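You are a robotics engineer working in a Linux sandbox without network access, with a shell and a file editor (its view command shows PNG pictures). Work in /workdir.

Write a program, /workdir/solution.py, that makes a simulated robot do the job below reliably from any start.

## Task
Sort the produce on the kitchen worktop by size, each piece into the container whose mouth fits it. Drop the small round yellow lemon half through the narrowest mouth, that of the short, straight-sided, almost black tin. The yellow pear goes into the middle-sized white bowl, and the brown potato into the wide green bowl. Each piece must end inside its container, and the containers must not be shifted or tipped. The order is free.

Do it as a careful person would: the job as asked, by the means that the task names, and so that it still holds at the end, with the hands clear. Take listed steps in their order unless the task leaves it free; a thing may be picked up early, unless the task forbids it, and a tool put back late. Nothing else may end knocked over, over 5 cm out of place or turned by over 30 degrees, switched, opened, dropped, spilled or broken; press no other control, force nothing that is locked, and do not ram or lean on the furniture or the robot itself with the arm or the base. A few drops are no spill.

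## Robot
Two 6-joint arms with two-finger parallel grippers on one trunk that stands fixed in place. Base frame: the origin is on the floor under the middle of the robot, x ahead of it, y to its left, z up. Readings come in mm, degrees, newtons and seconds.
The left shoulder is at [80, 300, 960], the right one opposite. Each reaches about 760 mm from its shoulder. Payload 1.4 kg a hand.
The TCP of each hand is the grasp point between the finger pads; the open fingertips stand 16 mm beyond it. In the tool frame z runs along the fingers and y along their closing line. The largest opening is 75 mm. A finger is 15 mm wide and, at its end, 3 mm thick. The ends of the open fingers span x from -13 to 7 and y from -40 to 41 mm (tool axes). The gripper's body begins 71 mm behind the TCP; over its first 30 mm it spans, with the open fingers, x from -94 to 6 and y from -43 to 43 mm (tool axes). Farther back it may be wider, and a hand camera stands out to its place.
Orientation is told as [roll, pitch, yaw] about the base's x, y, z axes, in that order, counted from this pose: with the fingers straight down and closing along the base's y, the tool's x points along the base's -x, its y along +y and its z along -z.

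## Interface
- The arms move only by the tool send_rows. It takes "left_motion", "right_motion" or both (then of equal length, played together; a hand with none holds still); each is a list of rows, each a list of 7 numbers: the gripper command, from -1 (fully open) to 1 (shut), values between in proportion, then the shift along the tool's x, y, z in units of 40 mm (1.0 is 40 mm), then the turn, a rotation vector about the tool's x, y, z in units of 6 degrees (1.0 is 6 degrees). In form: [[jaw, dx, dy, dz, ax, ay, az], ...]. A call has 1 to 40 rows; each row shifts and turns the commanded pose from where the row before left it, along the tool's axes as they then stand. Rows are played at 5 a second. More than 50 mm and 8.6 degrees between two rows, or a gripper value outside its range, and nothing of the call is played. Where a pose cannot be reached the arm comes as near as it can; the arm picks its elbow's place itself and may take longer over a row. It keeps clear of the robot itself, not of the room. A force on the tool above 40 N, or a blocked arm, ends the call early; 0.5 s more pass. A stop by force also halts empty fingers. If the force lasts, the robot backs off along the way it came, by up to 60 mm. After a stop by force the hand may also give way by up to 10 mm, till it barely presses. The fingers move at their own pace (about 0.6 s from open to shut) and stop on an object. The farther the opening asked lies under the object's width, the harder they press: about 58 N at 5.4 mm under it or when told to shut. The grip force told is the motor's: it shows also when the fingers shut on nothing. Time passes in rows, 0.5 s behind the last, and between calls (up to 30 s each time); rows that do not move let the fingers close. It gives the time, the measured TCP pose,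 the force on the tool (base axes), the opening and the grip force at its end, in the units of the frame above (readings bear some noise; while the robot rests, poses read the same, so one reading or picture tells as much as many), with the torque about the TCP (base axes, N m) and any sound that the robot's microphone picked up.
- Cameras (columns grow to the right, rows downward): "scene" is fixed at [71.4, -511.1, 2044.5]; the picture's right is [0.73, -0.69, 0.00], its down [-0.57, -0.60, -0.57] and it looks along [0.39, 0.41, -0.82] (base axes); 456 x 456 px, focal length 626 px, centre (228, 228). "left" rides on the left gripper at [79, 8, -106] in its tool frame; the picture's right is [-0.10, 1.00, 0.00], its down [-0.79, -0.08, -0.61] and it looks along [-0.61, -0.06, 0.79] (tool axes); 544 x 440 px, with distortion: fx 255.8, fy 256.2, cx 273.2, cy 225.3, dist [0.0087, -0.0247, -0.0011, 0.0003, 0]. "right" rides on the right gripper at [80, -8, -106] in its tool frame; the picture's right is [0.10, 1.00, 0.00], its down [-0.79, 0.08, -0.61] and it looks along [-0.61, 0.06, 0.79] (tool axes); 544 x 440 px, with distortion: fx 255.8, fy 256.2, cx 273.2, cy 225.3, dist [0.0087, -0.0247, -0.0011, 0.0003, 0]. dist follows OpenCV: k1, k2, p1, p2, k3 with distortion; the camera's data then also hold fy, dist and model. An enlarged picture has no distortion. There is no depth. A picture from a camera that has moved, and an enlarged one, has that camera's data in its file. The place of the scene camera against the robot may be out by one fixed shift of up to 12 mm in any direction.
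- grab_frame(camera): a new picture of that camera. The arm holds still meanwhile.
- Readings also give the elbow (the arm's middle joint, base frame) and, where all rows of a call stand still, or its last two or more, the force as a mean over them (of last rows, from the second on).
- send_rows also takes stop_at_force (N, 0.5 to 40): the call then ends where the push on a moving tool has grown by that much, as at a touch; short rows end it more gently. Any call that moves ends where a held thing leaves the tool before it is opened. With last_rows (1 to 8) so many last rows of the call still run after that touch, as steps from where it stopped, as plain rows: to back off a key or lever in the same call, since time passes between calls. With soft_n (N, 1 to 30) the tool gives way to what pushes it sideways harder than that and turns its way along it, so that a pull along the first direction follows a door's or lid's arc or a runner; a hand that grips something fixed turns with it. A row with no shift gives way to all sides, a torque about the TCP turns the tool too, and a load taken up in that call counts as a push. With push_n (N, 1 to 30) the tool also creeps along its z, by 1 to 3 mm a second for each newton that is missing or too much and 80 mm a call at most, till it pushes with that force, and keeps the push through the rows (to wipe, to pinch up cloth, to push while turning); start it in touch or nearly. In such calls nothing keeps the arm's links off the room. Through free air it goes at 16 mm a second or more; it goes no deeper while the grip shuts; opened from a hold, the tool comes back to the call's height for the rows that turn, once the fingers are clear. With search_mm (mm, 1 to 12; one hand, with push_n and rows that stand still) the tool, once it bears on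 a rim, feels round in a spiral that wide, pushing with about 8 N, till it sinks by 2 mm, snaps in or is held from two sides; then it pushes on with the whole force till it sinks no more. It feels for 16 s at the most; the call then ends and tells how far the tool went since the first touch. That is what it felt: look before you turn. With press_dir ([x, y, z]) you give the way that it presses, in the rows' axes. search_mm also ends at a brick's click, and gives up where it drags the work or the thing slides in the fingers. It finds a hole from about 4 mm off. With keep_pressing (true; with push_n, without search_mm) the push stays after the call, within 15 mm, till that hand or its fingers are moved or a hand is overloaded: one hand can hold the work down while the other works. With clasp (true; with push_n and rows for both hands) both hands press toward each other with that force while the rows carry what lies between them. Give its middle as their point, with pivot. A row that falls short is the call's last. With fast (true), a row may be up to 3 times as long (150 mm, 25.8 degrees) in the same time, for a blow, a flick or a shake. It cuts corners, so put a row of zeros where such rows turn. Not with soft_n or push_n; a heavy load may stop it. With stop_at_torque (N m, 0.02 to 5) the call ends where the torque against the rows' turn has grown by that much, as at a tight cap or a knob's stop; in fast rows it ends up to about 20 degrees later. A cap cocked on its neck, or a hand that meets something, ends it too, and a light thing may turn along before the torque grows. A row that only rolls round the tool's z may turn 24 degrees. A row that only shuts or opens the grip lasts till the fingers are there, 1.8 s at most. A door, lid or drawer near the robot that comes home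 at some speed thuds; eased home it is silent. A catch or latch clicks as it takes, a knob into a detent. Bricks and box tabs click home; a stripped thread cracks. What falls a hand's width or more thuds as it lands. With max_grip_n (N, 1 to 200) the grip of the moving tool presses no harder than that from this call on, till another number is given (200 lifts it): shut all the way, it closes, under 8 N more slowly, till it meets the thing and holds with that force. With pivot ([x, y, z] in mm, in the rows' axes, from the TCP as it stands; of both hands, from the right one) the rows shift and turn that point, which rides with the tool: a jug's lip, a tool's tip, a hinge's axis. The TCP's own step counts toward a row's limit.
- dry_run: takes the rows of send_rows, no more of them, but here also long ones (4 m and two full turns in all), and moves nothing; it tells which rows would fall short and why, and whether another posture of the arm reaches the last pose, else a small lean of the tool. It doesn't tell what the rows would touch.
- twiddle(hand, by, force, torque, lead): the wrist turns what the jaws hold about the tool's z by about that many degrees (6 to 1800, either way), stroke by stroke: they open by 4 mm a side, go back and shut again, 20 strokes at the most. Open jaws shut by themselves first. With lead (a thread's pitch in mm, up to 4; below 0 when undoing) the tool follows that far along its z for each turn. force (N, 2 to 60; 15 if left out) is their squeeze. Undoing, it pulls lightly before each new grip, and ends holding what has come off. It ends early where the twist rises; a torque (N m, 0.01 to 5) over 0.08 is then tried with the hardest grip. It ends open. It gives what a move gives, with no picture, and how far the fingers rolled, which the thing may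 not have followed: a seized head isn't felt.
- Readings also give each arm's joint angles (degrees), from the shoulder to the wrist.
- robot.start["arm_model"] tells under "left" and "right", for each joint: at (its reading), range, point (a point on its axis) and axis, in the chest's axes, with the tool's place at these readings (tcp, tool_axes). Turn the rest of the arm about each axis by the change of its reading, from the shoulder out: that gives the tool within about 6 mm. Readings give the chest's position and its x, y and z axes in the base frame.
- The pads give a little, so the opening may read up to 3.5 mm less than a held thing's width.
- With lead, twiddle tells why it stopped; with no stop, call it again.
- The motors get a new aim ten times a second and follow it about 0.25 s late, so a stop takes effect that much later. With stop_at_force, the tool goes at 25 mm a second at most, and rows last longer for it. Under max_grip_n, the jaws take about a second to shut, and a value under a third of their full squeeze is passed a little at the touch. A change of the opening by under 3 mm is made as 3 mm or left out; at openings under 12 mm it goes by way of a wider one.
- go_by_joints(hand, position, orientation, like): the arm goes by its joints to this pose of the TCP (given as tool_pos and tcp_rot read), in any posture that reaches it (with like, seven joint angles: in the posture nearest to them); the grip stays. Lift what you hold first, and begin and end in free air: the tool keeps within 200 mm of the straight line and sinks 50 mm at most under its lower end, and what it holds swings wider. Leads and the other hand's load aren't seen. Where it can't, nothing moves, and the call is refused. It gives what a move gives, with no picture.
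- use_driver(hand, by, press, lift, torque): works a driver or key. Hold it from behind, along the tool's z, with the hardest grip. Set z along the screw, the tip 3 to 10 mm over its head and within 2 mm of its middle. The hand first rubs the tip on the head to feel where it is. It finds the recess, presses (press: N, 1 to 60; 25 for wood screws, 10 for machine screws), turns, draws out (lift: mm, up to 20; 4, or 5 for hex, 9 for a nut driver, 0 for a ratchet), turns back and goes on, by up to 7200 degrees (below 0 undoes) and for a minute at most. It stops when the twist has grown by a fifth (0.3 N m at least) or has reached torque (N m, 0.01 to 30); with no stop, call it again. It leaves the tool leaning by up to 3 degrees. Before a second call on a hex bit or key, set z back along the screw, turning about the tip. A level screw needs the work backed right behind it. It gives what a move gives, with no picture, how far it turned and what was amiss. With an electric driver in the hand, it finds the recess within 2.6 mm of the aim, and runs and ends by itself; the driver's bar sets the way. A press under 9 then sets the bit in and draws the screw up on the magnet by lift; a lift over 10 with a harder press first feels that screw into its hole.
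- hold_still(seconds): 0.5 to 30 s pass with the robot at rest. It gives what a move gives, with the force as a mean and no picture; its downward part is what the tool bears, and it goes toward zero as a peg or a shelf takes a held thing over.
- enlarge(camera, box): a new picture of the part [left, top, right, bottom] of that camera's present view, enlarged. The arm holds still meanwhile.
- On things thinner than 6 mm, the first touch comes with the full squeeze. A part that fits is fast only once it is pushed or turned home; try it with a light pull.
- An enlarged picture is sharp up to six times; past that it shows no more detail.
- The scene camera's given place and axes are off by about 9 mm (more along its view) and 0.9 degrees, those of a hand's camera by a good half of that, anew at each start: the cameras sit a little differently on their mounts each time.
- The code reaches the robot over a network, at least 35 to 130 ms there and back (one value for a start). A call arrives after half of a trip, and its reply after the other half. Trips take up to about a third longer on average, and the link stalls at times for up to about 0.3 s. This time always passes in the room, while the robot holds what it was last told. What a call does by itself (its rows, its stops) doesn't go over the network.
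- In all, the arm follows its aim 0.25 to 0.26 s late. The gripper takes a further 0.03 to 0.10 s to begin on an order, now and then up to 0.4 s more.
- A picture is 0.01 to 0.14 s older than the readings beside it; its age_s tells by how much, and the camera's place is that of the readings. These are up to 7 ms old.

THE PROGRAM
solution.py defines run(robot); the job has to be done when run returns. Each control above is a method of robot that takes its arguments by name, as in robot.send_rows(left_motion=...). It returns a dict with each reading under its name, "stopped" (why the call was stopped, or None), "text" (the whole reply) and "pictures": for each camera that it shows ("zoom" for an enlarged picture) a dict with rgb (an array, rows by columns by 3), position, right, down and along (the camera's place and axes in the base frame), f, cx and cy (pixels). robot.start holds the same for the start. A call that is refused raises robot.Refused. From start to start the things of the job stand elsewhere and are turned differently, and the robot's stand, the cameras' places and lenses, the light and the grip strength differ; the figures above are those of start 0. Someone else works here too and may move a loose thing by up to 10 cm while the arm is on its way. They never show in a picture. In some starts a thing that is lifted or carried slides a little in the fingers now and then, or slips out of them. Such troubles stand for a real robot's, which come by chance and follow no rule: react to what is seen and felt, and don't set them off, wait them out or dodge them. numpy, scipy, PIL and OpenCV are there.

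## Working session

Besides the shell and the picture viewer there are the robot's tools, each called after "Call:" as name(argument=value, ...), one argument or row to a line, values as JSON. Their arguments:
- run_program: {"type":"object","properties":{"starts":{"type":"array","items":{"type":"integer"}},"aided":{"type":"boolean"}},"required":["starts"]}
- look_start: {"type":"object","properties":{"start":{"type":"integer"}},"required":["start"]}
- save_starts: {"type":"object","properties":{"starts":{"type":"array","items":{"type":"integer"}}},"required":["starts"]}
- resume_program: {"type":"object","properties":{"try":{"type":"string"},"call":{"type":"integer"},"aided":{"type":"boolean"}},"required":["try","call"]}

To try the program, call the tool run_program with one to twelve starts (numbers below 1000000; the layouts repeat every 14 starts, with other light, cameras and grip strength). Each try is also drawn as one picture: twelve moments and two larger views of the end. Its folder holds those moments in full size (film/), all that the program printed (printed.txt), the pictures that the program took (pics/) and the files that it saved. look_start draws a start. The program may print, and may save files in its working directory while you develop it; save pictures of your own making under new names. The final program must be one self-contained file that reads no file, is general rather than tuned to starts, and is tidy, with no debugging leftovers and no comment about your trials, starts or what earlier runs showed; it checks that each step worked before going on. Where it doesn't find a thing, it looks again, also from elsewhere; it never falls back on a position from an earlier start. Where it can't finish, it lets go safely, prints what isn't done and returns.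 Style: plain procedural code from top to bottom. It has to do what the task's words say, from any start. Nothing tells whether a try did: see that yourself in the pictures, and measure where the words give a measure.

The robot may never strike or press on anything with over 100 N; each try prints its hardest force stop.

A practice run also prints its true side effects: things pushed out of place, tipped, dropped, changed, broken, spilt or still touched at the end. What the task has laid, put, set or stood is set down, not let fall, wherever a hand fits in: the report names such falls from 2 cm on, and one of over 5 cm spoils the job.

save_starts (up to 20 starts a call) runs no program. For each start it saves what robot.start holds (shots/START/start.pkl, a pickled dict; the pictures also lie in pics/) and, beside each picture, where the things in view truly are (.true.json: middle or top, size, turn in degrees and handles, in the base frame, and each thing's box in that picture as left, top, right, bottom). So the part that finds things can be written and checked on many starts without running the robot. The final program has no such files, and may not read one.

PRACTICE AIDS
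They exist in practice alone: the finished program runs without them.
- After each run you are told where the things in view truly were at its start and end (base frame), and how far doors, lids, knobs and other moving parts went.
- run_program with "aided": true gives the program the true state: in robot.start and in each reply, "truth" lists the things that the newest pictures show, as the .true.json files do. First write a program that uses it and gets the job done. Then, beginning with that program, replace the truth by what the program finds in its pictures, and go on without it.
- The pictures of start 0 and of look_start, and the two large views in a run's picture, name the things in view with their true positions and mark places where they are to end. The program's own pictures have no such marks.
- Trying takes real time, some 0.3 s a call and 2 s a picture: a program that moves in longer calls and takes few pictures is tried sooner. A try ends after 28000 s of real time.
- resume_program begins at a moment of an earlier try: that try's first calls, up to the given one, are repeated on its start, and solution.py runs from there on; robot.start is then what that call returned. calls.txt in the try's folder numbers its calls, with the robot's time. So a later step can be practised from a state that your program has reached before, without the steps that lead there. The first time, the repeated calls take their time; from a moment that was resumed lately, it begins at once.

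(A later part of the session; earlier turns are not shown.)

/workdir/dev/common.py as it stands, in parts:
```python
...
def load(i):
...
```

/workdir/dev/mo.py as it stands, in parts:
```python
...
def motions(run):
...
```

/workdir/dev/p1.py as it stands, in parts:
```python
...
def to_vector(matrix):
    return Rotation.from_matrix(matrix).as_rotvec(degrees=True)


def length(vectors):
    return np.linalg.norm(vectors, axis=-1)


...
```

```bash
cd /workdir && cat dev/p3.py dev/p4.py; cat dev/dbg.py; cat dev/build.sh
```

```text
# ---------------------------------------------------------------- planning

def gaps(job, points, names):
    """For each set of points, its distance from the named things, up to 25 mm."""
    distances = [np.full(points.shape[:-1], 25.)]
    for name in names:
        position, axes = thing_pose(job, name)
        distances.append(SKINS[name].query((points - position) @ axes, distance_upper_bound=25)[0])
    return np.min(distances, 0).min(-1)


def others(job, piece):
    return [name for name in job["stance"] if name != piece]


def height_over_worktop(job, points):
    return points[..., 2].min(-1) - job["state"][WORKTOP]


def top_of(job, name):
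    return thing_points(job, name)[:, 2].max()


def load_points(job):
    return placed(SHAPES[job["held"]][::3], job["grip"]) if job["held"] else np.empty((0, 3))


def way_out(job, points, names, heading, slants):
    """The direction, up and back against the heading, in which the points keep farthest off the named things."""
    ways = np.array([-tool_axes(heading + aside, slant)[:, 2] for aside in (0, -40, 40) for slant in slants])
    distances = np.arange(4, 90, 6)
    along = gaps(job, points + ways[:, None, None] * distances[:, None, None], names)
    lack = (np.minimum(along - np.minimum(4 + distances / 4, 9), 0) ** 2).sum(1)
    return ways[np.argmin(lack + 2 * np.arange(len(ways)))]


def release_tilts(job, hand, container):
    """The tilts with which a hand reaches both into and over the container."""
    foot = thing_pose(job, container)[0]
    ends = [np.r_[foot[:2], top_of(job, container) + rise] for rise in (-10, 45)]
    return [tilt for tilt in range(30, 92, 2)
            if all(in_reach(job, hand, (end, tool_axes(bearing(hand, foot), tilt))) for end in ends)]


def grasp_pose(job, piece, axes):
    """Where the tool stands to have the piece's widest part between its pads, with the fingertips off the worktop."""
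    middle, stance = thing_pose(job, piece)
    if piece == "lemon half" and stance[2, 2] < 0:
        middle -= 5 * UP
    pose = middle - axes @ GRIP_POINTS[piece], axes
    fingers = np.vstack([finger_points(side, FULL_OPENING) for side in (-1, 1)])
    return shifted(pose, UP * max(0, -height_over_worktop(job, placed(fingers, pose))))


def grasp_choices(job, piece):
    """Hands and tool axes to take the piece with, the best first: tilted as the release will be, and straight on."""
    middle, stance = thing_pose(job, piece)
    long_axis = stance[:, 0 if piece == "potato" else 2]
    choices = []
    for hand in HANDS:
        tilts = release_tilts(job, hand, GOALS[piece])
        if not tilts:
            continue
        straight = bearing(hand, middle)
        if abs(long_axis[2]) > .7:
            headings = [(straight + aside, 0) for aside in range(-90, 91, 10)]
        else:
            along = np.degrees(np.arctan2(long_axis[1], long_axis[0]))
            skews = np.linspace(-1, 1, 9) * (20 if piece == "potato" else 36)
            headings = [(along + end + skew, skew) for end in (0, 180) for skew in skews]
        for heading, skew in headings:
            aside = (heading - straight + 180) % 360 - 180
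            for tilt, lean in grid(range(0, 66, 4), (0, -10, 10, -20, 20)):
                cost = tilts[0] + abs(tilt - max(tilts[0], 40)) + .3 * abs(aside) + 2 * abs(skew) + 2 * abs(lean)
                choices.append((cost, hand, heading, tilt, lean))
    return sorted(choices)


def plan_grasp(job, piece):
    """The best grasp that is within reach and keeps the gripper off the worktop and the other things, or None."""
    gripper = gripper_points(FULL_OPENING)
    for margin in (8, 3):
        for _, hand, heading, tilt, lean in grasp_choices(job, piece):
            pose = grasp_pose(job, piece, from_vector(lean * level(heading)) @ tool_axes(heading, tilt))
            points = placed(gripper, pose)
            body = points[gripper[:, 2] < -60]
            if (length(relative(pose, thing_pose(job, piece))[0] - GRIP_POINTS[piece]) < 8
                    and height_over_worktop(job, body) > 8 and in_reach(job, hand, pose)
                    and gaps(job, body, [piece]) > 3 and gaps(job, points, others(job, piece)) > margin):
                slant = max(tilt - 20, 10)
                way = way_out(job, points, others(job, piece), heading, (slant, slant + 15, slant - 15))
                return {"hand": hand, "heading": heading, "axes": pose[1], "way": way, "pose": thing_pose(job, piece)}
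    return None


def plan_release(job):
    """The pose that has the held piece lowest in its container with the gripper off the rim, or None."""
    hand, piece = job["hand"], job["held"]
    container = GOALS[piece]
    foot = thing_pose(job, container)[0]
    gripper, load = gripper_points(min(read_opening(job, hand) + RELEASE_GAP, FULL_OPENING)), load_points(job)
    falls = np.arange(top_of(job, container) - foot[2] - FLOOR + OVER_RIM, 0, -1.5)
    plans = []
    for aside in (0, -12, 12, -25, 25):
        heading = bearing(hand, foot) + aside
        for tilt in range(24, 92, 3):
            axes = tool_axes(heading, tilt)
            turned = load @ axes.T
            bottom = np.r_[(turned.min(0) + turned.max(0))[:2] / 2, turned[:, 2].min()]
            positions = foot + np.outer(FLOOR + falls, UP) - bottom
            if not in_reach(job, hand, (positions[0], axes)):
                continue
            points = positions[:, None] + gripper @ axes.T
            neighbours = [name for name in others(job, piece) if name != container]
            free = ((gaps(job, points, [container]) > RIM_CLEARANCE) & (gaps(job, points, neighbours) > 8)
                    & (height_over_worktop(job, points) > 8) & (gaps(job, positions[:, None] + turned, [container]) > 2))
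            lowest = np.append(free, False).argmin() - 1
            if lowest >= 0 and in_reach(job, hand, (positions[lowest], axes)):
                leaning = np.degrees(np.arccos(min(1, axes[2] @ job["taken"][1][2])))
                plans.append({"cost": falls[lowest] + .4 * leaning, "heading": heading, "fall": falls[lowest],
                              "over": (positions[0], axes), "down": (positions[lowest], axes)})
        if plans:
            return min(plans, key=lambda plan: plan["cost"])
    return None


def plan_route(job, hand, goal):
    """Poses that lead to the goal, over the things as low as they allow."""
    start = true_pose(job, hand)
    points = np.vstack([gripper_points(read_opening(job, hand))[::2], load_points(job)])
    routes = []
    for rise in (None, 0, 15, 30, 50, 80, 120):
        route = [goal]
        if rise is not None:
            height = max(start[0][2], goal[0][2]) + rise
            route = [tilted_into_reach(job, hand, (np.r_[end[0][:2], height], end[1])) for end in (start, goal)] + route
        path = [start]
        for pose in route:
            path += straight_line(path[-1], pose, 8)
        swept = np.array([placed(points, pose) for pose in path])
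        along = np.minimum(gaps(job, swept, others(job, job["held"])), height_over_worktop(job, swept))
        if along.min() >= min(10 if job["held"] else 20, along[0] - 1, along[-1] - 1):
            return route
        routes.append((along.min(), route))
    return max(routes, key=lambda entry: entry[0])[1]


# ---------------------------------------------------------------- getting about and finding things

def travel(job, hand, goal):
    return move(job, hand, plan_route(job, hand, tilted_into_reach(job, hand, goal)), 18 if job["held"] else 30)


def high_pose(job, hand, heading, distance=260, height=175):
    position = HIP[hand] + distance * level(heading)
    position[2] = job["state"][WORKTOP] + height
    return tilted_into_reach(job, hand, (position, tool_axes(heading, 30)))


def park(job, hand, outward=0):
    pose = high_pose(job, hand, outward * np.sign(HIP[hand][1]))
    if length(true_pose(job, hand)[0] - pose[0]) > 40:
        travel(job, hand, pose)


def raise_hand(job, hand):
    """Rise straight up before anything else, for the hand may hang below the worktop's edge."""
    position, axes = true_pose(job, hand)
    risen = np.r_[position[:2], max(position[2], job["state"][WORKTOP] + 85)], axes
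    move(job, hand, [risen, high_pose(job, hand, bearing(hand, position))], 30)
    park(job, hand)


def survey(job, names):
    """Look from one place after another until the named things are known. Returns whether they are."""
    def all_known():
        return not set(names) & set(missing(job))

    for outward in (0, 55):
        if all_known():
            return True
        for hand in HANDS:
            park(job, hand, outward)
        containers = [GOALS[name] for name in names if GOALS.get(name) in job["stance"]]
        for things, margin in ((containers, 110), (list(job["stance"]), 150)):
            if things and not all_known():
                look_closely(job, things, margin)
        if not all_known():
            look(job, "scene")
    known = [thing_pose(job, name)[0] for name in job["stance"]]
    middle = np.mean(known, 0) if known else np.array([600., 0, 0])
    hands = sorted((hand for hand in HANDS if length((middle - HIP[hand])[:2]) < 850),
                   key=lambda hand: length(middle - HIP[hand]))
    for distance, aside in ((400, 0), (520, -15), (520, 15), (330, -45), (330, 45)):
        for hand in hands:
            if all_known():
                return True
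            park(job, other_hand(hand))
            travel(job, hand, high_pose(job, hand, bearing(hand, middle) + aside, distance, 190))
            look(job, hand)
    return all_known()


# ---------------------------------------------------------------- picking up

def forget(job, piece):
    job["stance"].pop(piece, None)


def has_moved(job, piece, pose):
    shift, twist = relative(pose, thing_pose(job, piece))
    long_axis = 0 if piece == "potato" else 2
    return length(shift) > 25 or abs(twist[long_axis, long_axis]) < .99


def approach(job, piece, plan):
    """Bring the open fingers round the piece, looking again on the way. Returns whether it lies between them."""
    hand = plan["hand"]
    for distance in (60, 22, 0):
        expected = thing_pose(job, piece)[0]
        pose = tilted_into_reach(job, hand, shifted(grasp_pose(job, piece, plan["axes"]), distance * plan["way"]))
        if not move(job, hand, [pose], 15 if distance > 50 else 7) or piece not in look(job, hand)["seen"]:
            return False
        if has_moved(job, piece, plan["pose"]) or length(thing_pose(job, piece)[0] - expected) > 5 + distance / 10:
            return False
    height = grasp_pose(job, piece, true_pose(job, hand)[1])[0][2]
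    return trim_height(job, hand, height, 5, .7 if piece == "lemon half" else 4)


def holding(job):
    return read_opening(job, job["hand"]) > NARROWEST_HOLD


def check_hold(job):
    """Look where the piece now sits in the fingers. Returns whether it is still held."""
    hand, piece = job["hand"], job["held"]
    if holding(job):
        view = look(job, hand)
        pose, merit = polish(job, view, piece, thing_pose(job, piece), 6, 6)
        if merit > .25:
            job["grip"] = relative(true_pose(job, hand), pose)
    return holding(job)


def lift(job, piece, heading):
    hand = job["hand"]
    pose = true_pose(job, hand)
    position, axes = relative(pose, thing_pose(job, piece))
    job.update(held=piece, grip=(position * [1, 0, 1], axes), taken=pose)
    job["weight"][hand] = WEIGHTS[piece]
    points = placed(np.vstack([gripper_points(read_opening(job, hand)), load_points(job)]), pose)
    way = way_out(job, points, others(job, piece), heading, (0, 15, 30, 45))
    rise = top_of(job, GOALS[piece]) + OVER_RIM - job["state"][WORKTOP]
    return move(job, hand, [tilted_into_reach(job, hand, shifted(pose, way * rise / way[2]))], 10) and check_hold(job)


def pick_up(job, piece):
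    """Take the piece and lift it above its container's rim. Returns whether the hand holds it."""
    for _ in range(5):
        plan = plan_grasp(job, piece)
        if not plan:
            break
        hand = job["hand"] = plan["hand"]
        park(job, other_hand(hand))
        standoff = shifted(grasp_pose(job, piece, plan["axes"]), 130 * plan["way"])
        job["opening"][hand] = FULL_OPENING
        if not travel(job, hand, standoff) or piece not in look(job, hand)["seen"]:
            break
        if has_moved(job, piece, plan["pose"]):
            continue
        if approach(job, piece, plan) and set_opening(job, hand, 0) > NARROWEST_HOLD:
            return lift(job, piece, plan["heading"])
        set_opening(job, hand, FULL_OPENING)
        move(job, hand, [tilted_into_reach(job, hand, standoff)], 15)
        if piece not in look(job, hand)["seen"]:
            break
    forget(job, piece)
    return False


# ---------------------------------------------------------------- putting down

def lower_into_container(job):
    """Carry the held piece over its container and lower it in. Returns whether it got there."""
    hand, container = job["hand"], GOALS[job["held"]]
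    for _ in range(4):
        plan, foot = plan_release(job), thing_pose(job, container)[0]
        if not (plan and travel(job, hand, plan["over"]) and check_hold(job)):
            return False
        if length(thing_pose(job, container)[0] - foot) < 10:
            break
    plan = plan_release(job)
    if not plan:
        return False
    above = shifted(plan["down"], .7 * (plan["over"][0] - plan["down"][0]))
    return move(job, hand, [above, plan["down"]], 5) and trim_height(job, hand, plan["down"][0][2], 2.5, 3)


def set_back(job):
    """Put the held piece down where it was taken from."""
    hand = job["hand"]
    if travel(job, hand, shifted(job["taken"], 80 * UP)):
        move(job, hand, [job["taken"]], 8)


def let_go(job):
    """Open the fingers a little and draw them out, clear of the things."""
    hand, piece = job["hand"], job["held"]
    set_opening(job, hand, read_opening(job, hand) + RELEASE_GAP)
    job["held"], job["weight"][hand] = None, 0
    forget(job, piece)
    pose = true_pose(job, hand)
    points = placed(gripper_points(read_opening(job, hand)), pose)
    way = way_out(job, points, others(job, piece), bearing(hand, pose[0]), (20, 35, 5, 50))
    move(job, hand, [tilted_into_reach(job, hand, shifted(pose, distance * way)) for distance in (30, 85)], 10)


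def sort_piece(job, piece):
    """One attempt at one piece, and a look at where it has ended."""
    if not survey(job, [piece, GOALS[piece]]) or piece in job["inside"]:
        return
    arrived = pick_up(job, piece) and lower_into_container(job)
    if job["held"]:
        if holding(job) and not arrived:
            set_back(job)
        let_go(job)
    survey(job, [piece])


def run(robot):
    job = new_job(robot)
    for hand in HANDS:
        calibrate_mount(job, hand, robot.start["pictures"][hand])
    take_in(job, "scene", robot.start["pictures"]["scene"])
    for hand in HANDS:
        raise_hand(job, hand)
        calibrate_mount(job, hand, robot.grab_frame(camera=hand)["pictures"][hand])
    if job["stance"]:
        look_closely(job, list(job["stance"]), 120)
    survey(job, NAMES)
    for _ in range(8):
        for piece in GOALS:
            sort_piece(job, piece)
    for hand in HANDS:
        park(job, hand)
    for piece, container in GOALS.items():
        if piece not in job["inside"]:
            print(f"Not done: the {piece} is not seen in the {container}.")


# ======== development recorder
import sys, pickle, time, traceback
LONG={'green cereal bowl':'green bowl','white pudding bowl':'white bowl','lemon half':'lemon half','pear':'pear','pork pie tin':'tin','potato':'potato'}
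_T={}; _F={}; _LOG=[]; _J=[]; _N=[0]
def _tr(r):
    for t in r.get('truth',[]):
        if t['name'] in LONG: _T[LONG[t['name']]]=t
class _Rec:
    def __init__(s,robot): s._r=robot; s.start=robot.start; s.Refused=robot.Refused; _tr(s.start)
    def __getattr__(s,n):
        def f(**k):
            r=getattr(s._r,n)(**k); _LOG.append((n,k,r)); _tr(r)
            if n=='send_rows':
                h='left' if 'left_motion' in k else 'right'; job=dict(_J[0],readings=r); p,R=true_pose(job,h)
                snd=[l for l in r['text'].split('\n') if any(w in l for w in ('reach','sound','heard','thud'))]
                print('  #%d t%.0f %s n%d at'%(len(_LOG),r['t'],h[0],len(k[h+'_motion'])),np.round(p,1),'tilt %.0f'%np.degrees(np.arccos(-R[2,2])),'F',np.round(r[h+'_force']).astype(int),'w',r[h+'_gripper_width'],round(r[h+'_finger_force']),r['stopped'] or '',snd or '')
            return r
        return f
def _wrap(name,after):
    g=globals()[name]
    def f(*a,**k):
        t=time.process_time(); r=g(*a,**k); after(r,time.process_time()-t,*a); return r
    globals()[name]=f
def _a_fit(r,t,*a): _F.clear(); _F.update(r[2])
def _a_take(v,t,job,*a):
    o=''; k=_N[0]; _N[0]+=1
    for n in standing(job):
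        P=thing_points(job,n); c=(P.min(0)+P.max(0))/2
        if n in _F: o+=' %s %.2f/%.1f%s'%(n[:3],*_F[n],np.round(c-(_T[n]['centre'] if n in _T else 0)).astype(int).tolist())
    print('LOOK',k,v['camera'],'z%.1f'%job['state'][WORKTOP],np.round(job['state'][CARRIER[v['camera']]],1).tolist(),o.replace(', ',','))
    im=np.clip(v['rgb'],0,255).astype(np.uint8)
    for n in job['stance']:
        c,_=visible_outline(job,v,n,thing_points(job,n))
        if c and n not in job['inside']:
            for p in c[1]: cv2.circle(im,tuple(np.round(p).astype(int).tolist()),1,(0,255,255) if n in v['seen'] else (255,0,0),-1)
    im=np.ascontiguousarray(im if v['camera']=='scene' else im[::-1,::-1]); cv2.putText(im,str(k),(5,25),0,.8,(255,255,255),2)
    cv2.imwrite('o%02d.jpg'%k,im[...,::-1])
_wrap('new_job',lambda r,t,*a:_J.insert(0,r))
_wrap('fit_state',_a_fit); _wrap('take_in',_a_take)
_wrap('search',lambda r,t,job,v,n:print('   search',n,'was',np.round(_F.get(n,(0,0)),2),round(r[1],2),r[0] and (np.round(r[0][0]),round(r[0][1][2,2],1))))
_wrap('calibrate_mount',lambda r,t,job,h,p:print('MOUNT',h,np.round(job['mount'][h]['eye'],1),round(job['mount'][h]['match'],2)))
_wrap('plan_grasp',lambda r,t,job,n:print('GRASP',n,r and (r['hand'],round(float(r['heading'])),'tilt %.0f'%np.degrees(np.arccos(-r['axes'][2,2])),np.round(r['way'],2)),'%.1fs'%t))
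_wrap('plan_release',lambda r,t,job,*a:print('RELEASE',r and ('fall %.0f cost %.0f tilt %.0f'%(r.get('fall',-1),r['cost'],np.degrees(np.arccos(-r['down'][1][2,2]))),np.round(r['down'][0],1)),'%.1fs'%t))
_wrap('check_hold',lambda r,t,job,*a:print('HOLD',r,np.round(job['grip'][0],1)))
for _n in ('colour_inside','approach','pick_up','lower_into_container'):
    _wrap(_n,lambda r,t,*a,_n=_n:print(_n.upper(),r))
_wrap('move',lambda r,t,job,h,poses,*a:print('       err',np.round(true_pose(job,h)[0]-poses[-1][0],1),'W %.2f'%job['weight'][h]))
_run=run
def run(robot):
    out=sys.stdout; sys.stdout=open('out.txt','w',buffering=1)
    try: _run(_Rec(robot))
    except Exception: traceback.print_exc(file=sys.stdout); raise
    finally:
        if type(robot).__name__!='Replay': pickle.dump((robot.start,_LOG),open('log.pkl','wb'))
        sys.stdout=out; print('in',len(_J[0]['inside']))
cd /workdir; cat dev/p1.py dev/p2.py dev/p3.py dev/p4.py > solution.py; [ "$1" = dbg ] && cat dev/dbg.py >> solution.py; python3 -c "import ast;ast.parse(open('solution.py').read())"; wc -l solution.py
```

```bash
cd /workdir && cat dev/summ.py dev/ed.py; ls runs | tail; cut -c1-220 runs/016_start6/out.txt | head -90
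```

```text
import sys,glob,re,pickle,numpy as np
LONG={'green cereal bowl':'green','white pudding bowl':'white','lemon half':'lemon','pear':'pear','pork pie tin':'tin','potato':'potato'}
for d in sorted(glob.glob(f'/workdir/runs/{sys.argv[1]}*'),key=lambda d:(d[:17],int(d.split('start')[1]))):
    o=open(d+'/out.txt').read(); s,log=pickle.load(open(d+'/log.pkl','rb')); A={}; B={}
    for r in [s]+[e[2] for e in log]:
        for t in r.get('truth',[]):
            if t['name'] in LONG: A.setdefault(LONG[t['name']],t); B[LONG[t['name']]]=t
    x=''
    if A:
        c=lambda t:np.array(t['centre'])
        x='shift '+' '.join('%d'%round(np.linalg.norm(c(A[n])-c(B[n]))) for n in ('white','tin','green'))+' in '+' '.join('%d/%d/%d'%(np.linalg.norm((c(B[p])-c(B[n]))[:2]),B[p]['foot_top_z'][0]-B[n]['foot_top_z'][0],B[p]['tilt']) for p,n in (('pear','white'),('lemon','tin'),('potato','green')))
    print(d[14:],'calls',len(log),'slips',o.count('left the tool'),'noappr',o.count('APPROACH False'),'nograsp',len(re.findall('GRASP.*None',o)),'norel',o.count('RELEASE None'),'stops',o.count('stopped')-o.count('left the tool'),'reach',o.count('out of reach'),x,'col',[round(float(v),2) for v in re.findall(r'COLOUR_INSIDE (\S+)',o) if float(v)>.02],'fall',re.findall(r"fall (\d+)(?:(?!RELEASE).)*?LOWER_INTO_CONTAINER True",o,re.S),'ERR' if 'Traceback' in o else '')
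class F:
    def __init__(s,n): s.n=f'/workdir/dev/{n}.py'; s.p=open(s.n).read()
    def sub(s,a,b,new):
        i=s.p.index(a); j=s.p.index(b,i+1) if b else len(s.p); s.p=s.p[:i]+new+s.p[j:]; return s.w()
    def rep(s,a,b):
        assert a in s.p,a; s.p=s.p.replace(a,b); return s.w()
    def w(s): open(s.n,'w').write(s.p); return s
014_start0
014_start7
014_start9
015_start0
015_start7
015_start9
016_start0
016_start1
016_start6
016_start8
MOUNT left [  75.5   10.4 -103.6] 0.93
MOUNT right [  85.2   -5.2 -108.7] 0.95
COLOUR_INSIDE 0
COLOUR_INSIDE 0
COLOUR_INSIDE 0
   search green bowl was [0 0] 0.83 (array([765., 164., 917.]), np.float64(1.0))
   search pear was [0 0] 0.97 (array([645.,   7., 951.]), np.float64(1.0))
   search lemon half was [0 0] 1.0 (array([ 646., -128.,  906.]), np.float64(1.0))
   search white bowl was [0 0] 0.95 (array([753., -14., 938.]), np.float64(1.0))
   search tin was [0 0] 0.95 (array([ 779., -126.,  889.]), np.float64(1.0))
   search potato was [0 0] 0.86 (array([645., 143., 948.]), np.float64(1.0))
LOOK 0 scene z912.9 [0.0, -0.7, 1.4, -0.4, 0.0, -0.1]  gre 0.87/0.9[25,17,2] pea 0.94/1.0[18,15,4] lem 1.00/1.0[14,15,3] whi 0.83/1.0[21,15,3] tin 0.85/1.0[16,12,3] pot 0.83/1.0[23,17,3]
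  #1 t6 l n11 at [ 320.2  298.3 1089.3] tilt 31 F [ 0 -1  2] w 75.0 0  
       err [0.2 0.1 1.4] W -0.11
MOUNT left [  75.5   10.4 -103.6] 0.93
  #3 t9 r n11 at [ 320.7 -300.4 1089.1] tilt 30 F [1 0 2] w 75.0 0  
       err [ 0.7 -0.2  1.2] W -0.09
MOUNT right [  85.2   -5.2 -108.7] 0.95
LOOK 1 scene z913.9 [0.2, -2.7, 3.3, -0.7, 0.0, -0.1]  gre 0.78/1.0[21,13,3] pea 0.93/1.0[16,12,5] lem 1.00/1.0[13,13,4] whi 0.85/1.0[17,12,4] tin 0.84/1.0[14,11,4] pot 0.87/1.0[20,13,4]
GRASP pear None 0.0s
PICK_UP False
COLOUR_INSIDE 0.0
   search pear was [0 0] 0.97 (array([647.,   7., 939.]), np.float64(1.0))
LOOK 2 scene z914.0 [0.4, -3.5, 4.1, -0.7, 0.0, -0.1]  gre 0.93/0.3[21,12,3] whi 0.94/1.0[17,12,4] tin 0.93/0.4[14,11,4] pea 1.00/0.6[15,12,5]
GRASP lemon half ('right', 16, 'tilt 48', array([-0.45, -0.13,  0.88])) 0.0s
  #7 t12 r n11 at [ 574.2 -155.5 1043.6] tilt 48 F [-7 -1 -3] w 75.0 0  
       err [-2.  -1.  -2.4] W -0.03
   search green bowl was [0.68 0.45] 0.66 (array([754., 149., 904.]), np.float64(1.0))
LOOK 3 right z904.3 [-2.9, 2.1, 1.3, 1.7, -1.5, -3.7]  gre 0.68/0.5[11,0,-6] lem 1.00/1.0[4,1,-5] whi 0.83/1.0[8,0,-6] tin 0.98/1.0[5,0,-6] pot 0.84/0.8[11,1,-5] pea 0.84/1.0[7,1,-5]
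  #9 t14 r n6 at [ 598.5 -156.5  974.2] tilt 48 F [-1  0  2] w 75.0 0  
       err [-1.   0.3 -0.2] W -0.03
LOOK 4 right z903.5 [-1.7, 2.9, 2.1, 1.5, -1.4, -3.6]  gre 0.88/0.2[12,-1,-7] lem 0.99/1.0[4,0,-6] whi 0.92/0.8[8,-1,-6] tin 1.00/0.6[5,-1,-7] pot 0.89/0.5[12,0,-6] pea 0.73/0.9[7,0,-6]
  #11 t17 r n7 at [ 616.6 -153.   939.1] tilt 48 F [-6  0 -1] w 75.0 0  
       err [-0.3 -0.1 -1. ] W 0.00
LOOK 5 right z903.9 [-1.2, 2.8, 2.6, 1.4, -1.4, -3.6]  lem 0.97/1.0[4,1,-6] whi 0.80/0.6[8,-1,-6] tin 1.00/0.4[5,-1,-6] pot 0.94/0.3[12,0,-6] pea 0.87/0.8[7,0,-6]
  #13 t18 r n4 at [ 626.3 -148.8  921. ] tilt 48 F [-7 -2  0] w 75.0 0  
       err [-0.5  1.1 -0.1] W 0.00
LOOK 6 right z903.9 [-1.2, 2.1, 2.6, 1.2, -1.4, -3.7]  lem 0.88/1.0[4,2,-6] whi 0.20/0.2[7,0,-6] tin 0.78/0.3[4,-1,-6] pot 0.96/0.2[11,1,-6] pea 0.78/0.8[7,0,-6]
APPROACH True
  #15 t21 r n4 at [ 629.4 -148.6  922.4] tilt 48 F [1 1 1] w 57.0 15  
  #16 t23 r n9 at [ 628.9 -148.9  993.6] tilt 48 F [ 1  0 -1] w 57.0 15  
       err [-0.5 -0.3 -2.7] W 0.82
LOOK 7 right z903.8 [-1.6, 0.9, 2.8, 1.4, -1.3, -3.7]  gre 0.94/0.2[10,0,-7] whi 0.82/0.7[7,0,-6] tin 0.99/0.6[4,0,-6] pot 0.88/0.2[10,1,-6] pea 0.81/1.0[6,0,-6]
HOLD True [ 9.4  0.  17.7]
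PICK_UP True
RELEASE ('fall 44 cost 54 tilt 72', array([ 739.5, -151.9,  981.2])) 0.2s
  #18 t26 r n8 at [ 739.2 -151.1 1008.5] tilt 73 F [-10  -1  -2] w 57.0 15  
       err [-0.3  0.8  3.4] W 0.69
LOOK 8 right z906.2 [-0.9, 1.2, -0.7, 1.2, -1.4, -3.8]  whi 0.83/0.7[6,-1,-4] tin 0.97/0.6[3,-1,-4]
HOLD True [ 7.9  0.4 19.1]
RELEASE ('fall 46 cost 55 tilt 72', array([ 736.5, -153.4,  984. ])) 0.2s
  #20 t28 r n7 at [ 736.8 -153.3  987.7] tilt 72 F [1 0 2] w 57.0 16  
       err [0.4 0.1 3.7] W 0.54
  #21 t29 r n1 at [ 736.3 -154.   982.9] tilt 72 F [5 1 2] w 57.0 16  
LOWER_INTO_CONTAINER True
  #22 t31 r n4 at [ 737.5 -153.8  983.4] tilt 73 F [0 0 1] w 67.0 0  
  #23 t33 r n10 at [ 708.1 -160.6 1058.7] tilt 72 F [ 0  0 -3] w 67.0 0  
       err [-1.  -0.7 -4.6] W 0.07
  #24 t37 r n15 at [ 319.7 -300.3 1084.3] tilt 30 F [1 1 1] w 67.0 0  
       err [-0.3 -0.3  3.1] W -0.17
COLOUR_INSIDE 1.0
LOOK 9 scene z906.4 [0.7, 7.5, 1.7, -1.1, -0.0, -0.0]  whi 0.81/0.3[6,-1,-3] tin 0.98/1.0[4,-1,-4]
GRASP potato ('left', -5, 'tilt 52', array([-0.53,  0.05,  0.85])) 0.0s
  #26 t40 l n11 at [ 559.3  138.8 1043.5] tilt 51 F [-6  4 -2] w 75.0 0  
       err [-3.4  1.5 -4. ] W -0.01
LOOK 10 left z903.1 [-4.1, -0.8, -2.6, 2.2, -3.2, -2.0]  gre 0.80/0.8[9,-1,-8] whi 0.73/0.7[5,-1,-7] tin 0.83/0.5[4,-1,-7] pot 0.88/0.8[8,1,-7] pea 0.90/1.0[5,0,-7]
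  #28 t42 l n6 at [597.  135.1 983.8] tilt 52 F [-8  4 -2] w 75.0 0  
       err [-1.5  0.2 -0.9] W 0.02
LOOK 11 left z903.3 [-3.4, -2.5, -3.2, 2.1, -3.1, -2.0]  gre 0.96/0.6[9,0,-7] whi 0.97/0.5[6,0,-6] tin 0.81/0.2[4,0,-7] pot 0.81/1.0[9,1,-6] pea 0.81/1.0[5,0,-6]
  #30 t44 l n7 at [617.6 132.8 952.7] tilt 51 F [-5  2 -1] w 75.0 0  
       err [-1.6 -0.5 -0.2] W 0.02
LOOK 12 left z903.2 [-3.6, -2.3, -3.3, 2.1, -2.9, -2.0]  gre 0.96/0.4[9,0,-7] whi 0.71/0.3[6,0,-6] pot 0.78/1.0[9,1,-6] pea 0.88/0.6[5,0,-7]
  #32 t46 l n5 at [632.6 131.4 938.5] tilt 53 F [-3  1  0] w 75.0 0  
       err [ 1.5 -1.   4.4] W -0.08
   search white bowl was [0.4  0.31] 0.44 (array([913., 305., 907.]), np.float64(1.0))
LOOK 13 left z903.1 [-4.3, -2.1, -3.3, 2.2, -2.7, -2.0]  gre 0.73/0.2[9,0,-7] whi 0.40/0.3[6,0,-6] pot 0.81/0.8[9,1,-7] pea 0.84/0.5[5,0,-7]
  #34 t47 l n1 at [631.9 132.5 934.3] tilt 52 F [-1  0  1] w 75.0 0  
APPROACH True
  #35 t49 l n4 at [631.9 132.7 934.3] tilt 52 F [-2  1  0] w 65.5 16  
  #36 t52 l n10 at [ 587.8  137.6 1005.7] tilt 51 F [ 1  1 -3] w 65.5 16  
       err [-1.   1.2 -3.6] W 2.03
LOOK 14 left z903.1 [-4.3, -1.2, -3.0, 1.7, -2.6, -2.1]  gre 0.87/0.5[9,0,-7] whi 0.91/0.5[6,0,-6] tin 0.87/0.3[4,-1,-7] pea 0.84/1.0[5,0,-7]
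HOLD True [ 4.1 -1.7  6.5]
PICK_UP True
RELEASE ('fall 22 cost 29 tilt 69', array([740.6, 143.6, 968.4])) 0.4s
  #38 t55 l n10 at [ 741.3  143.6 1019.7] tilt 69 F [ 0 -1 -2] w 65.5 16  
       err [ 0.7 -0.   4.8] W 1.84
   search green bowl was [0.19 0.52] 0.6 (array([760., 119., 908.]), np.float64(1.0))
LOOK 15 left z903.2 [-3.0, -0.9, -3.0, 1.6, -2.5, -1.8]  gre 0.19/0.5[8,0,-7] whi 0.51/0.3[5,0,-6]
HOLD True [ 3.6 -1.8  7. ]
```

```bash
cd /workdir && cut -c1-200 runs/016_start6/out.txt | tail -n +91; ls runs/016_start6 | head -20
```

```text
RELEASE ('fall 22 cost 29 tilt 69', array([739.5, 143.9, 968.1])) 0.4s
  #40 t59 l n12 at [739.4 142.8 967.9] tilt 69 F [ 8 -2  0] w 65.5 16  
       err [-0.1 -1.1 -0.3] W 1.85
LOWER_INTO_CONTAINER True
  #41 t60 l n4 at [738.7 142.6 966.9] tilt 69 F [ 9 -2  2] w 75.0 0  ['left hand out of reach, approached as far as the arm can: row 1 (row 1: the arm is stretched; short by 0.0 mm and 4.0 degrees)']
  #42 t63 l n10 at [ 713.7  151.8 1090.3] tilt 70 F [-3  1 -1] w 75.0 0  
       err [ 3.3  2.6 43.6] W -0.74
  #43 t64 l n17 at [ 697.3  159.4 1098.9] tilt 67 F [ 5 -1  0] w 75.0 0  ['left hand out of reach, approached as far as the arm can: row 2 (row 2: the arm is stretched; short by 11.0 mm and 1.0 degree
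       err [ 377.3 -140.6   20.7] W -0.74
COLOUR_INSIDE 0.9778267
LOOK 16 scene z903.2 [1.3, 7.6, 4.3, -1.2, -0.1, -0.1]  gre 0.95/1.0[7,0,-7] whi 1.00/0.3[5,0,-6]
GRASP pear ('right', 27, 'tilt 56', array([-0.52, -0.27,  0.81])) 0.0s
  #45 t68 l n15 at [ 313.8  298.2 1080.5] tilt 31 F [ 2 -2  2] w 75.0 0  
       err [-6.2 -1.8  2.3] W -0.93
  #46 t71 r n13 at [ 560.2  -46.5 1040.3] tilt 56 F [-6 -4 -3] w 75.0 0  
       err [-0.4 -1.5 -3. ] W -0.11
LOOK 17 right z903.6 [-0.6, 0.8, 2.1, 1.3, -1.4, -4.3]  gre 0.89/0.7[6,-1,-7] whi 0.85/0.7[5,-1,-6] tin 0.95/1.0[3,-2,-6] pea 0.91/1.0[4,-1,-6]
  #48 t73 r n6 at [595.1 -27.6 985.3] tilt 56 F [-6 -3 -1] w 75.0 0  
       err [-1.7 -0.5 -1.6] W -0.07
LOOK 18 right z903.6 [-0.2, 0.6, 2.7, 1.2, -1.3, -4.3]  gre 0.97/0.5[6,-1,-7] whi 0.91/0.5[4,-1,-6] tin 1.00/0.6[3,-2,-6] pea 0.92/1.0[4,0,-6]
  #50 t75 r n7 at [616.  -17.2 955.4] tilt 56 F [-6 -4 -2] w 75.0 0  
       err [-0.9 -0.4 -0.8] W -0.06
LOOK 19 right z903.6 [0.1, -0.4, 3.0, 1.1, -1.3, -4.2]  gre 0.92/0.4[6,-1,-7] whi 0.80/0.5[4,-1,-6] tin 1.00/0.5[3,-2,-6] pea 0.92/1.0[4,0,-6]
  #52 t77 r n5 at [628.3 -11.3 938.2] tilt 56 F [-7 -4 -1] w 75.0 0  
       err [ 0.1 -0.4 -0.1] W -0.06
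LOOK 20 right z903.6 [0.4, -0.7, 3.0, 1.2, -1.3, -4.2]  gre 0.86/0.3[6,-1,-7] whi 0.82/0.4[4,-1,-6] tin 1.00/0.4[3,-2,-6] pea 0.96/0.5[4,-1,-6]
APPROACH True
  #54 t80 r n4 at [630.  -11.1 939.9] tilt 56 F [-4 -2  0] w 61.5 15  
  #55 t82 r n10 at [ 629.   -11.8 1021.6] tilt 56 F [-12  -5  -6] w 61.5 14  
       err [-1.  -0.7  1.2] W 1.94
LOOK 21 right z903.5 [0.0, -0.8, 3.6, 1.2, -1.2, -4.3]  gre 0.88/0.8[5,-1,-7] whi 0.91/0.8[4,-1,-6] tin 1.00/0.3[3,-2,-6]
HOLD True [1.9 0.1 4.6]
PICK_UP True
RELEASE ('fall 48 cost 58 tilt 81', array([747.6, -22.1, 996.4])) 0.2s
  #57 t85 r n8 at [ 747.5  -21.7 1023.9] tilt 81 F [-15  -6  -3] w 61.5 15  
       err [-0.1  0.4  2. ] W 1.87
LOOK 22 right z904.6 [0.4, 0.8, 1.2, 1.2, -1.1, -4.2]  gre 0.72/0.3[5,-1,-6] whi 0.91/0.5[4,-2,-5]
HOLD True [ 0.5 -1.7  6.3]
RELEASE ('fall 50 cost 60 tilt 81', array([745.4, -21.7, 997.8])) 0.2s
  #59 t87 r n7 at [745.3 -21.6 995.5] tilt 81 F [ 7  3 -1] w 61.5 14  
       err [-0.   0.1 -2.3] W 1.95
LOWER_INTO_CONTAINER True
  #60 t89 r n4 at [ 748.   -20.6 1015.4] tilt 84 F [4 1 0] w 71.5 0  
  #61 t92 r n11 at [ 720.7  -31.7 1090.7] tilt 83 F [6 2 1] w 71.5 0  
       err [-0.3 -0.2 -4.6] W 0.06
  #62 t96 r n18 at [ 319.1 -301.  1080. ] tilt 30 F [0 0 0] w 71.5 0  
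       err [-0.9 -1.   0.5] W 0.03
COLOUR_INSIDE 0.62450653
LOOK 23 scene z904.8 [3.0, 8.7, 1.9, -1.2, -0.2, -0.2]  gre 0.95/0.3[5,-2,-5] whi 0.94/1.0[4,-2,-5] tin 1.00/0.4[3,-2,-5]
calls.txt
film
film.png
log.pkl
o00.jpg
o01.jpg
o02.jpg
o03.jpg
o04.jpg
o05.jpg
o06.jpg
o07.jpg
o08.jpg
o09.jpg
o10.jpg
o11.jpg
o12.jpg
o13.jpg
o14.jpg
o15.jpg
```

```bash
cd /workdir && cat dev/mo.py; python3 dev/mo.py 016_start6 37 46; python3 - <<'E'
import pickle
s,log=pickle.load(open('runs/016_start6/log.pkl','rb'))
for i in (39,40,41,42):
    print(i+1,log[i][2]['text'][:900]); print(); 
print(s['arm_model']['left'])
E
```

```text
import sys,pickle,glob,types
exec(open('/workdir/dev/p1.py').read())
np.set_printoptions(suppress=True,linewidth=200,precision=2,floatmode='fixed')
def motions(run):
    s,log=pickle.load(open(glob.glob(f'/workdir/runs/{run}/log.pkl')[0],'rb'))
    job=new_job(types.SimpleNamespace(start=s)); cmd=job['command']
    for i,(n,k,r) in enumerate(log):
        if n!='send_rows': continue
        h='left' if 'left_motion' in k else 'right'
        p,R=cmd[h]
        for row in k[h+'_motion']: p=p+R@np.array(row[1:4])*40; R=R@from_vector(np.array(row[4:])*6)
        job['readings']=r; cmd[h]=(p,R)
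        yield i+1,h,(p,R),read_pose(job,h),r
        if r['stopped'] or 'out of reach' in r['text']: cmd[h]=read_pose(job,h)
if __name__=='__main__':
  for i,h,c,m,r in motions(sys.argv[1]):
    if int(sys.argv[2])<=i<=int(sys.argv[3]):
        qc,qm=nearest_joints(h,c),nearest_joints(h,m)
        print(i,'cmd',qc[:4],'meas-cmd',qm-qc,'read',r[h+'_joint angles'],'dp',m[0]-c[0])
38 cmd [-13.24  61.09  27.48  21.74] meas-cmd [-0.26  1.04 -1.13  3.02  0.64  0.28] read [13.5, 62.0, 0.0, 26.6, 24.6, 92.4, -1.9] dp [ -4.73  -0.42 -14.35]
40 cmd [-13.21  56.42  45.59   7.15] meas-cmd [-0.32  1.63  0.05  2.67  0.51  0.02] read [13.5, 58.0, 0.0, 45.9, 9.7, 92.0, -1.4] dp [ -5.97  -1.03 -29.49]
41 cmd [-13.21  56.42  45.59   7.15] meas-cmd [-0.36  1.73 -0.22  3.24  0.56  0.01] read [13.6, 58.1, 0.0, 45.5, 10.3, 92.2, -1.4] dp [ -6.77  -1.23 -30.49]
42 cmd [-13.71  48.50  43.31  21.51] meas-cmd [  0.38   8.73 -23.97  14.21  -0.05  -0.21] read [13.3, 57.3, 0.0, 19.2, 35.8, 92.2, -1.6] dp [ 5.12  3.30 34.67]
43 cmd [ -1.10 -15.42  97.76  71.02] meas-cmd [-11.89  70.51 -78.94 -29.80   0.31  -0.42] read [13.0, 54.9, 0.0, 19.2, 41.0, 92.2, -1.3] dp [ 385.82 -141.11   22.70]
45 cmd [ -1.10 -15.44  97.78  71.03] meas-cmd [-0.49 -1.03  0.09 -0.42  0.35  1.09] read [1.6, -16.5, 0.0, 97.9, 70.6, 92.3, 0.3] dp [-0.57 -1.97  4.22]
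46 cmd [26.16 28.06 70.31 27.06] meas-cmd [-0.28 -0.71  0.75  0.31 -0.35 -0.16] read [25.9, 27.3, 0.0, 71.1, 27.4, 88.1, 3.1] dp [-1.89 -4.95  0.23]
40 t: 59.0
left_tool_pos: [741.2, 143.5, 963.9]
left_tcp_rot: [5.3, -66.4, -17.0]
left_force: [8.2, -1.6, 0.1]
left_wrist_torque: [0.04, 0.07, 0.01]
left_gripper_width: 65.5
left_finger_force: 15.8
left_joint angles: [13.5, 58.0, 0.0, 45.9, 9.7, 92.0, -1.4]
left_elbow: [296.9, 243.0, 1100.0]
right_tool_pos: [319.2, -301.5, 1083.2]
right_tcp_rot: [3.5, -28.8, -4.4]
right_force: [2.3, 0.8, 2.0]
right_wrist_torque: [-0.06, -0.03, -0.04]
right_gripper_width: 67.0
right_finger_force: 0.0
right_joint angles: [-2.2, -15.4, 0.0, 95.8, 70.7, 87.6, 1.9]
right_elbow: [10.0, -298.0, 1215.0]
left joints allow a turn about the tool's z of: [110.0, -120.0]
chest position: [-0.1, -0.1, 960.1]
chest axes: [[1.0, 0.0, 0.0], [0.0, 1.0, 0.0], [0.0, 0.0, 1.0]]

41 t: 60.3
left_tool_pos: [740.4, 143.3, 962.9]
left_tcp_rot: [5.3, -66.0, -17.0]
left_force: [8.6, -2.5, 1.6]
left_mean force: [-1.1, 0.17, -0.5]
left_wrist_torque: [-0.01, 0.12, 0.06]
left_gripper_width: 75.0
left_finger_force: 0.1
left_joint angles: [13.6, 58.1, 0.0, 45.5, 10.3, 92.2, -1.4]
left_elbow: [296.9, 243.0, 1100.0]
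left hand out of reach, approached as far as the arm can: row 1 (row 1: the arm is stretched; short by 0.0 mm and 4.0 degrees)
right_tool_pos: [319.2, -301.5, 1083.2]
right_tcp_rot: [3.5, -28.8, -4.4]
right_force: [2.0, 0.6, 2.0]
right_mean force: [2.12, 0.62, 2.25]
right_wrist_torque: [-0.03, -0.03, -0.04]
right_gripper_width: 67.0
right_finger_force: 0.1
right_joint angles: [-2.2, -15.4, 0.0, 95.8, 70.7, 87.6, 1.9]
right_elbow: [10.0, -298.0, 1215.0]
left joints allow a turn about the tool's z of: [110.0, -120.0]
chest position: [-0.1, -0.1, 960.1]
chest axes: [[1.

42 t: 62.9
left_tool_pos: [715.5, 152.5, 1086.4]
left_tcp_rot: [6.0, -67.6, -17.4]
left_force: [-3.2, 1.0, -0.9]
left_wrist_torque: [0.01, -0.08, -0.02]
left_gripper_width: 75.0
left_finger_force: 0.0
left_joint angles: [13.3, 57.3, 0.0, 19.2, 35.8, 92.2, -1.6]
left_elbow: [296.0, 243.9, 1102.8]
right_tool_pos: [319.2, -301.5, 1083.2]
right_tcp_rot: [3.5, -28.8, -4.4]
right_force: [2.2, 1.5, 2.7]
right_wrist_torque: [-0.04, -0.07, -0.07]
right_gripper_width: 67.0
right_finger_force: 0.1
right_joint angles: [-2.2, -15.4, 0.0, 95.8, 70.7, 87.6, 1.9]
right_elbow: [10.0, -298.0, 1215.0]
left joints allow a turn about the tool's z of: [30.0, -30.0]
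chest position: [-0.1, -0.1, 960.1]
chest axes: [[1.0, 0.0, 0.0], [0.0, 1.0, 0.0], [0.0, 0.0, 1.0]]

43 t: 63.9
left_tool_pos: [698.9, 160.1, 1094.9]
left_tcp_rot: [4.9, -64.8, -16.0]
left_force: [4.6, -0.8, -0.1]
left_wrist_torque: [0.01, 0.06, -0.03]
left_gripper_width: 75.0
left_finger_force: 0.1
left_joint angles: [13.0, 54.9, 0.0, 19.2, 41.0, 92.2, -1.3]
left_elbow: [290.0, 247.0, 1112.1]
left hand out of reach, approached as far as the arm can: row 2 (row 2: the arm is stretched; short by 11.0 mm and 1.0 degrees)
right_tool_pos: [319.2, -301.5, 1083.2]
right_tcp_rot: [3.5, -28.8, -4.4]
right_force: [1.9, 1.0, 2.3]
right_wrist_torque: [0.01, -0.06, -0.03]
right_gripper_width: 67.0
right_finger_force: 0.1
right_joint angles: [-2.2, -15.4, 0.0, 95.8, 70.7, 87.6, 1.9]
right_elbow: [10.0, -298.0, 1215.0]
left joints allow a turn about the tool's z of: [110.0, -120.0]
chest position: [-0.1, -0.1, 960.1]
chest axes: [[1.0, 0.0, 0.0], [0.0, 1.0, 0.0], [0.0, 0.0, 1.0]]

{'at': [0.24, 26.39, 0.0, 92.61, 61.82, 89.61, -0.28], 'range': [[-148.0, 173.0], [-88.0, 118.0], [0.0, 0.0], [2.0, 175.0], [-88.0, 88.0], [2.0, 178.0], [-118.0, 118.0]], 'point': [[60.0, 300.0, -40.9], [80.0, 299.9, 0.0], [80.0, 299.9, 0.0], [197.3, 299.4, 236.5], [440.7, 298.4, 170.2], [479.1, 298.2, 95.7], [439.2, 298.2, 60.9]], 'axis': [[0.0, 0.0, -1.0], [0.0042, 1.0, 0.0], [0.0, 0.0, 0.0], [0.0042, 1.0, 0.0], [0.0042, 1.0, 0.0], [0.9999, -0.0042, -0.0142], [0.0142, 0.0067, 0.9999]], 'slides': [False, False, False, False, False, False, False], 'tcp': [393.3, 297.7, -69.4], 'tool_axes': [[-0.9999, 0.0091, 0.0141], [0.009, 0.9999, -0.0068], [-0.0142, -0.0067, -0.9999]]}
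```

```bash
cd /workdir && python3 - <<'E'
import sys
sys.path.insert(0,'dev')
from mo import *
for run in ['016_start0','016_start1','016_start6','016_start8']:
    prev=None
    for i,h,c,m,r in motions(run):
        w=r[h+'_gripper_width']; f=r[h+'_finger_force']
        line='%s %d %s t%.1f w%.1f dp %s ang %.1f %s'%(run,i,h,r['t'],w,m[0]-c[0],length(to_vector(c[1].T@m[1])),'REACH' if 'reach' in r['text'] else '')
        if prev and prev[0]>5 and f<5: print(prev[1]); print(line); show=1
        elif prev and prev[2]: print(line); print(); show=0
        else: show=0
        prev=(f,line,show)
E
grep -h "out of reach" runs/*/out.txt | cut -c1-260 | head -30
```

```text
016_start0 20 right t31.5 w62.1 dp [ -2.42  -1.10 -35.07] ang 4.6 
016_start0 21 right t33.2 w72.2 dp [ -0.92  -0.20 -31.57] ang 3.7 
016_start0 22 right t36.1 w72.2 dp [  2.45   0.68 -13.64] ang 0.8 

016_start0 38 right t60.4 w56.4 dp [-1.57  1.02  2.04] ang 0.4 
016_start0 39 right t62.1 w66.4 dp [-1.57  1.02  1.74] ang 0.4 
016_start0 40 right t64.8 w66.4 dp [  2.41   1.33 -13.10] ang 1.1 

016_start0 56 left t90.6 w65.3 dp [ -5.92   0.03 -27.01] ang 4.0 
016_start0 57 left t92.2 w75.0 dp [ -2.72  -0.97 -22.91] ang 2.8 
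016_start0 58 left t95.0 w75.0 dp [  1.99  -1.65 -13.70] ang 1.2 

016_start1 22 right t35.3 w62.7 dp [ -5.61   4.26 -23.02] ang 3.8 
016_start1 23 right t36.9 w72.7 dp [ -4.81   4.06 -18.52] ang 3.0 
016_start1 24 right t39.6 w72.7 dp [1.31 0.58 1.71] ang 0.8 

016_start1 42 right t72.0 w58.8 dp [-0.02  1.95 -8.53] ang 1.0 
016_start1 43 right t73.6 w68.8 dp [-0.12  2.05 -7.63] ang 1.0 
016_start1 44 right t76.3 w68.8 dp [ 2.13  0.08 -5.79] ang 0.5 

016_start1 60 right t102.2 w64.9 dp [ -4.77   3.24 -21.00] ang 3.2 
016_start1 61 right t104.0 w74.9 dp [ -1.37   2.24 -14.30] ang 1.6 
016_start1 62 right t106.7 w74.9 dp [  1.68   1.02 -10.11] ang 0.7 

016_start6 21 right t29.2 w57.0 dp [-2.05  2.06  3.06] ang 0.6 
016_start6 22 right t30.8 w67.0 dp [-0.85  2.26  3.56] ang 0.4 
016_start6 23 right t33.4 w67.0 dp [  0.17   1.44 -13.49] ang 1.1 

016_start6 40 left t59.0 w65.5 dp [ -5.97  -1.03 -29.49] ang 4.4 
016_start6 41 left t60.3 w75.0 dp [ -6.77  -1.23 -30.49] ang 4.8 REACH
016_start6 42 left t62.9 w75.0 dp [ 5.12  3.30 34.67] ang 1.1 

016_start6 59 right t87.0 w61.5 dp [ -2.90   0.48 -36.30] ang 4.9 
016_start6 60 right t88.8 w71.5 dp [ -0.30   1.48 -16.50] ang 1.8 
016_start6 61 right t91.6 w71.5 dp [  1.06   2.17 -13.98] ang 1.1 

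016_start8 21 right t29.2 w62.3 dp [ -4.78  -0.70 -34.09] ang 4.8 
016_start8 22 right t30.6 w72.3 dp [ -2.08   0.30 -22.29] ang 2.8 
016_start8 23 right t33.2 w72.3 dp [  0.30   1.25 -17.19] ang 1.0 

016_start8 40 right t56.3 w58.3 dp [-3.18 -0.54  3.50] ang 0.4 
016_start8 41 right t57.9 w68.3 dp [-3.28  0.36  4.10] ang 0.3 
016_start8 42 right t60.5 w68.3 dp [  0.63  -0.22 -11.10] ang 1.0 

016_start8 62 left t86.8 w65.3 dp [ -3.04  -0.61 -32.23] ang 4.2 
016_start8 63 left t88.2 w75.0 dp [ -0.94  -1.21 -19.63] ang 2.0 
016_start8 64 left t91.0 w75.0 dp [  2.10  -1.04 -11.06] ang 0.8 

  #41 t60 l n4 at [738.7 142.6 966.9] tilt 69 F [ 9 -2  2] w 75.0 0  ['left hand out of reach, approached as far as the arm can: row 1 (row 1: the arm is stretched; short by 0.0 mm and 4.0 degrees)']
  #43 t64 l n17 at [ 697.3  159.4 1098.9] tilt 67 F [ 5 -1  0] w 75.0 0  ['left hand out of reach, approached as far as the arm can: row 2 (row 2: the arm is stretched; short by 11.0 mm and 1.0 degrees)']
```

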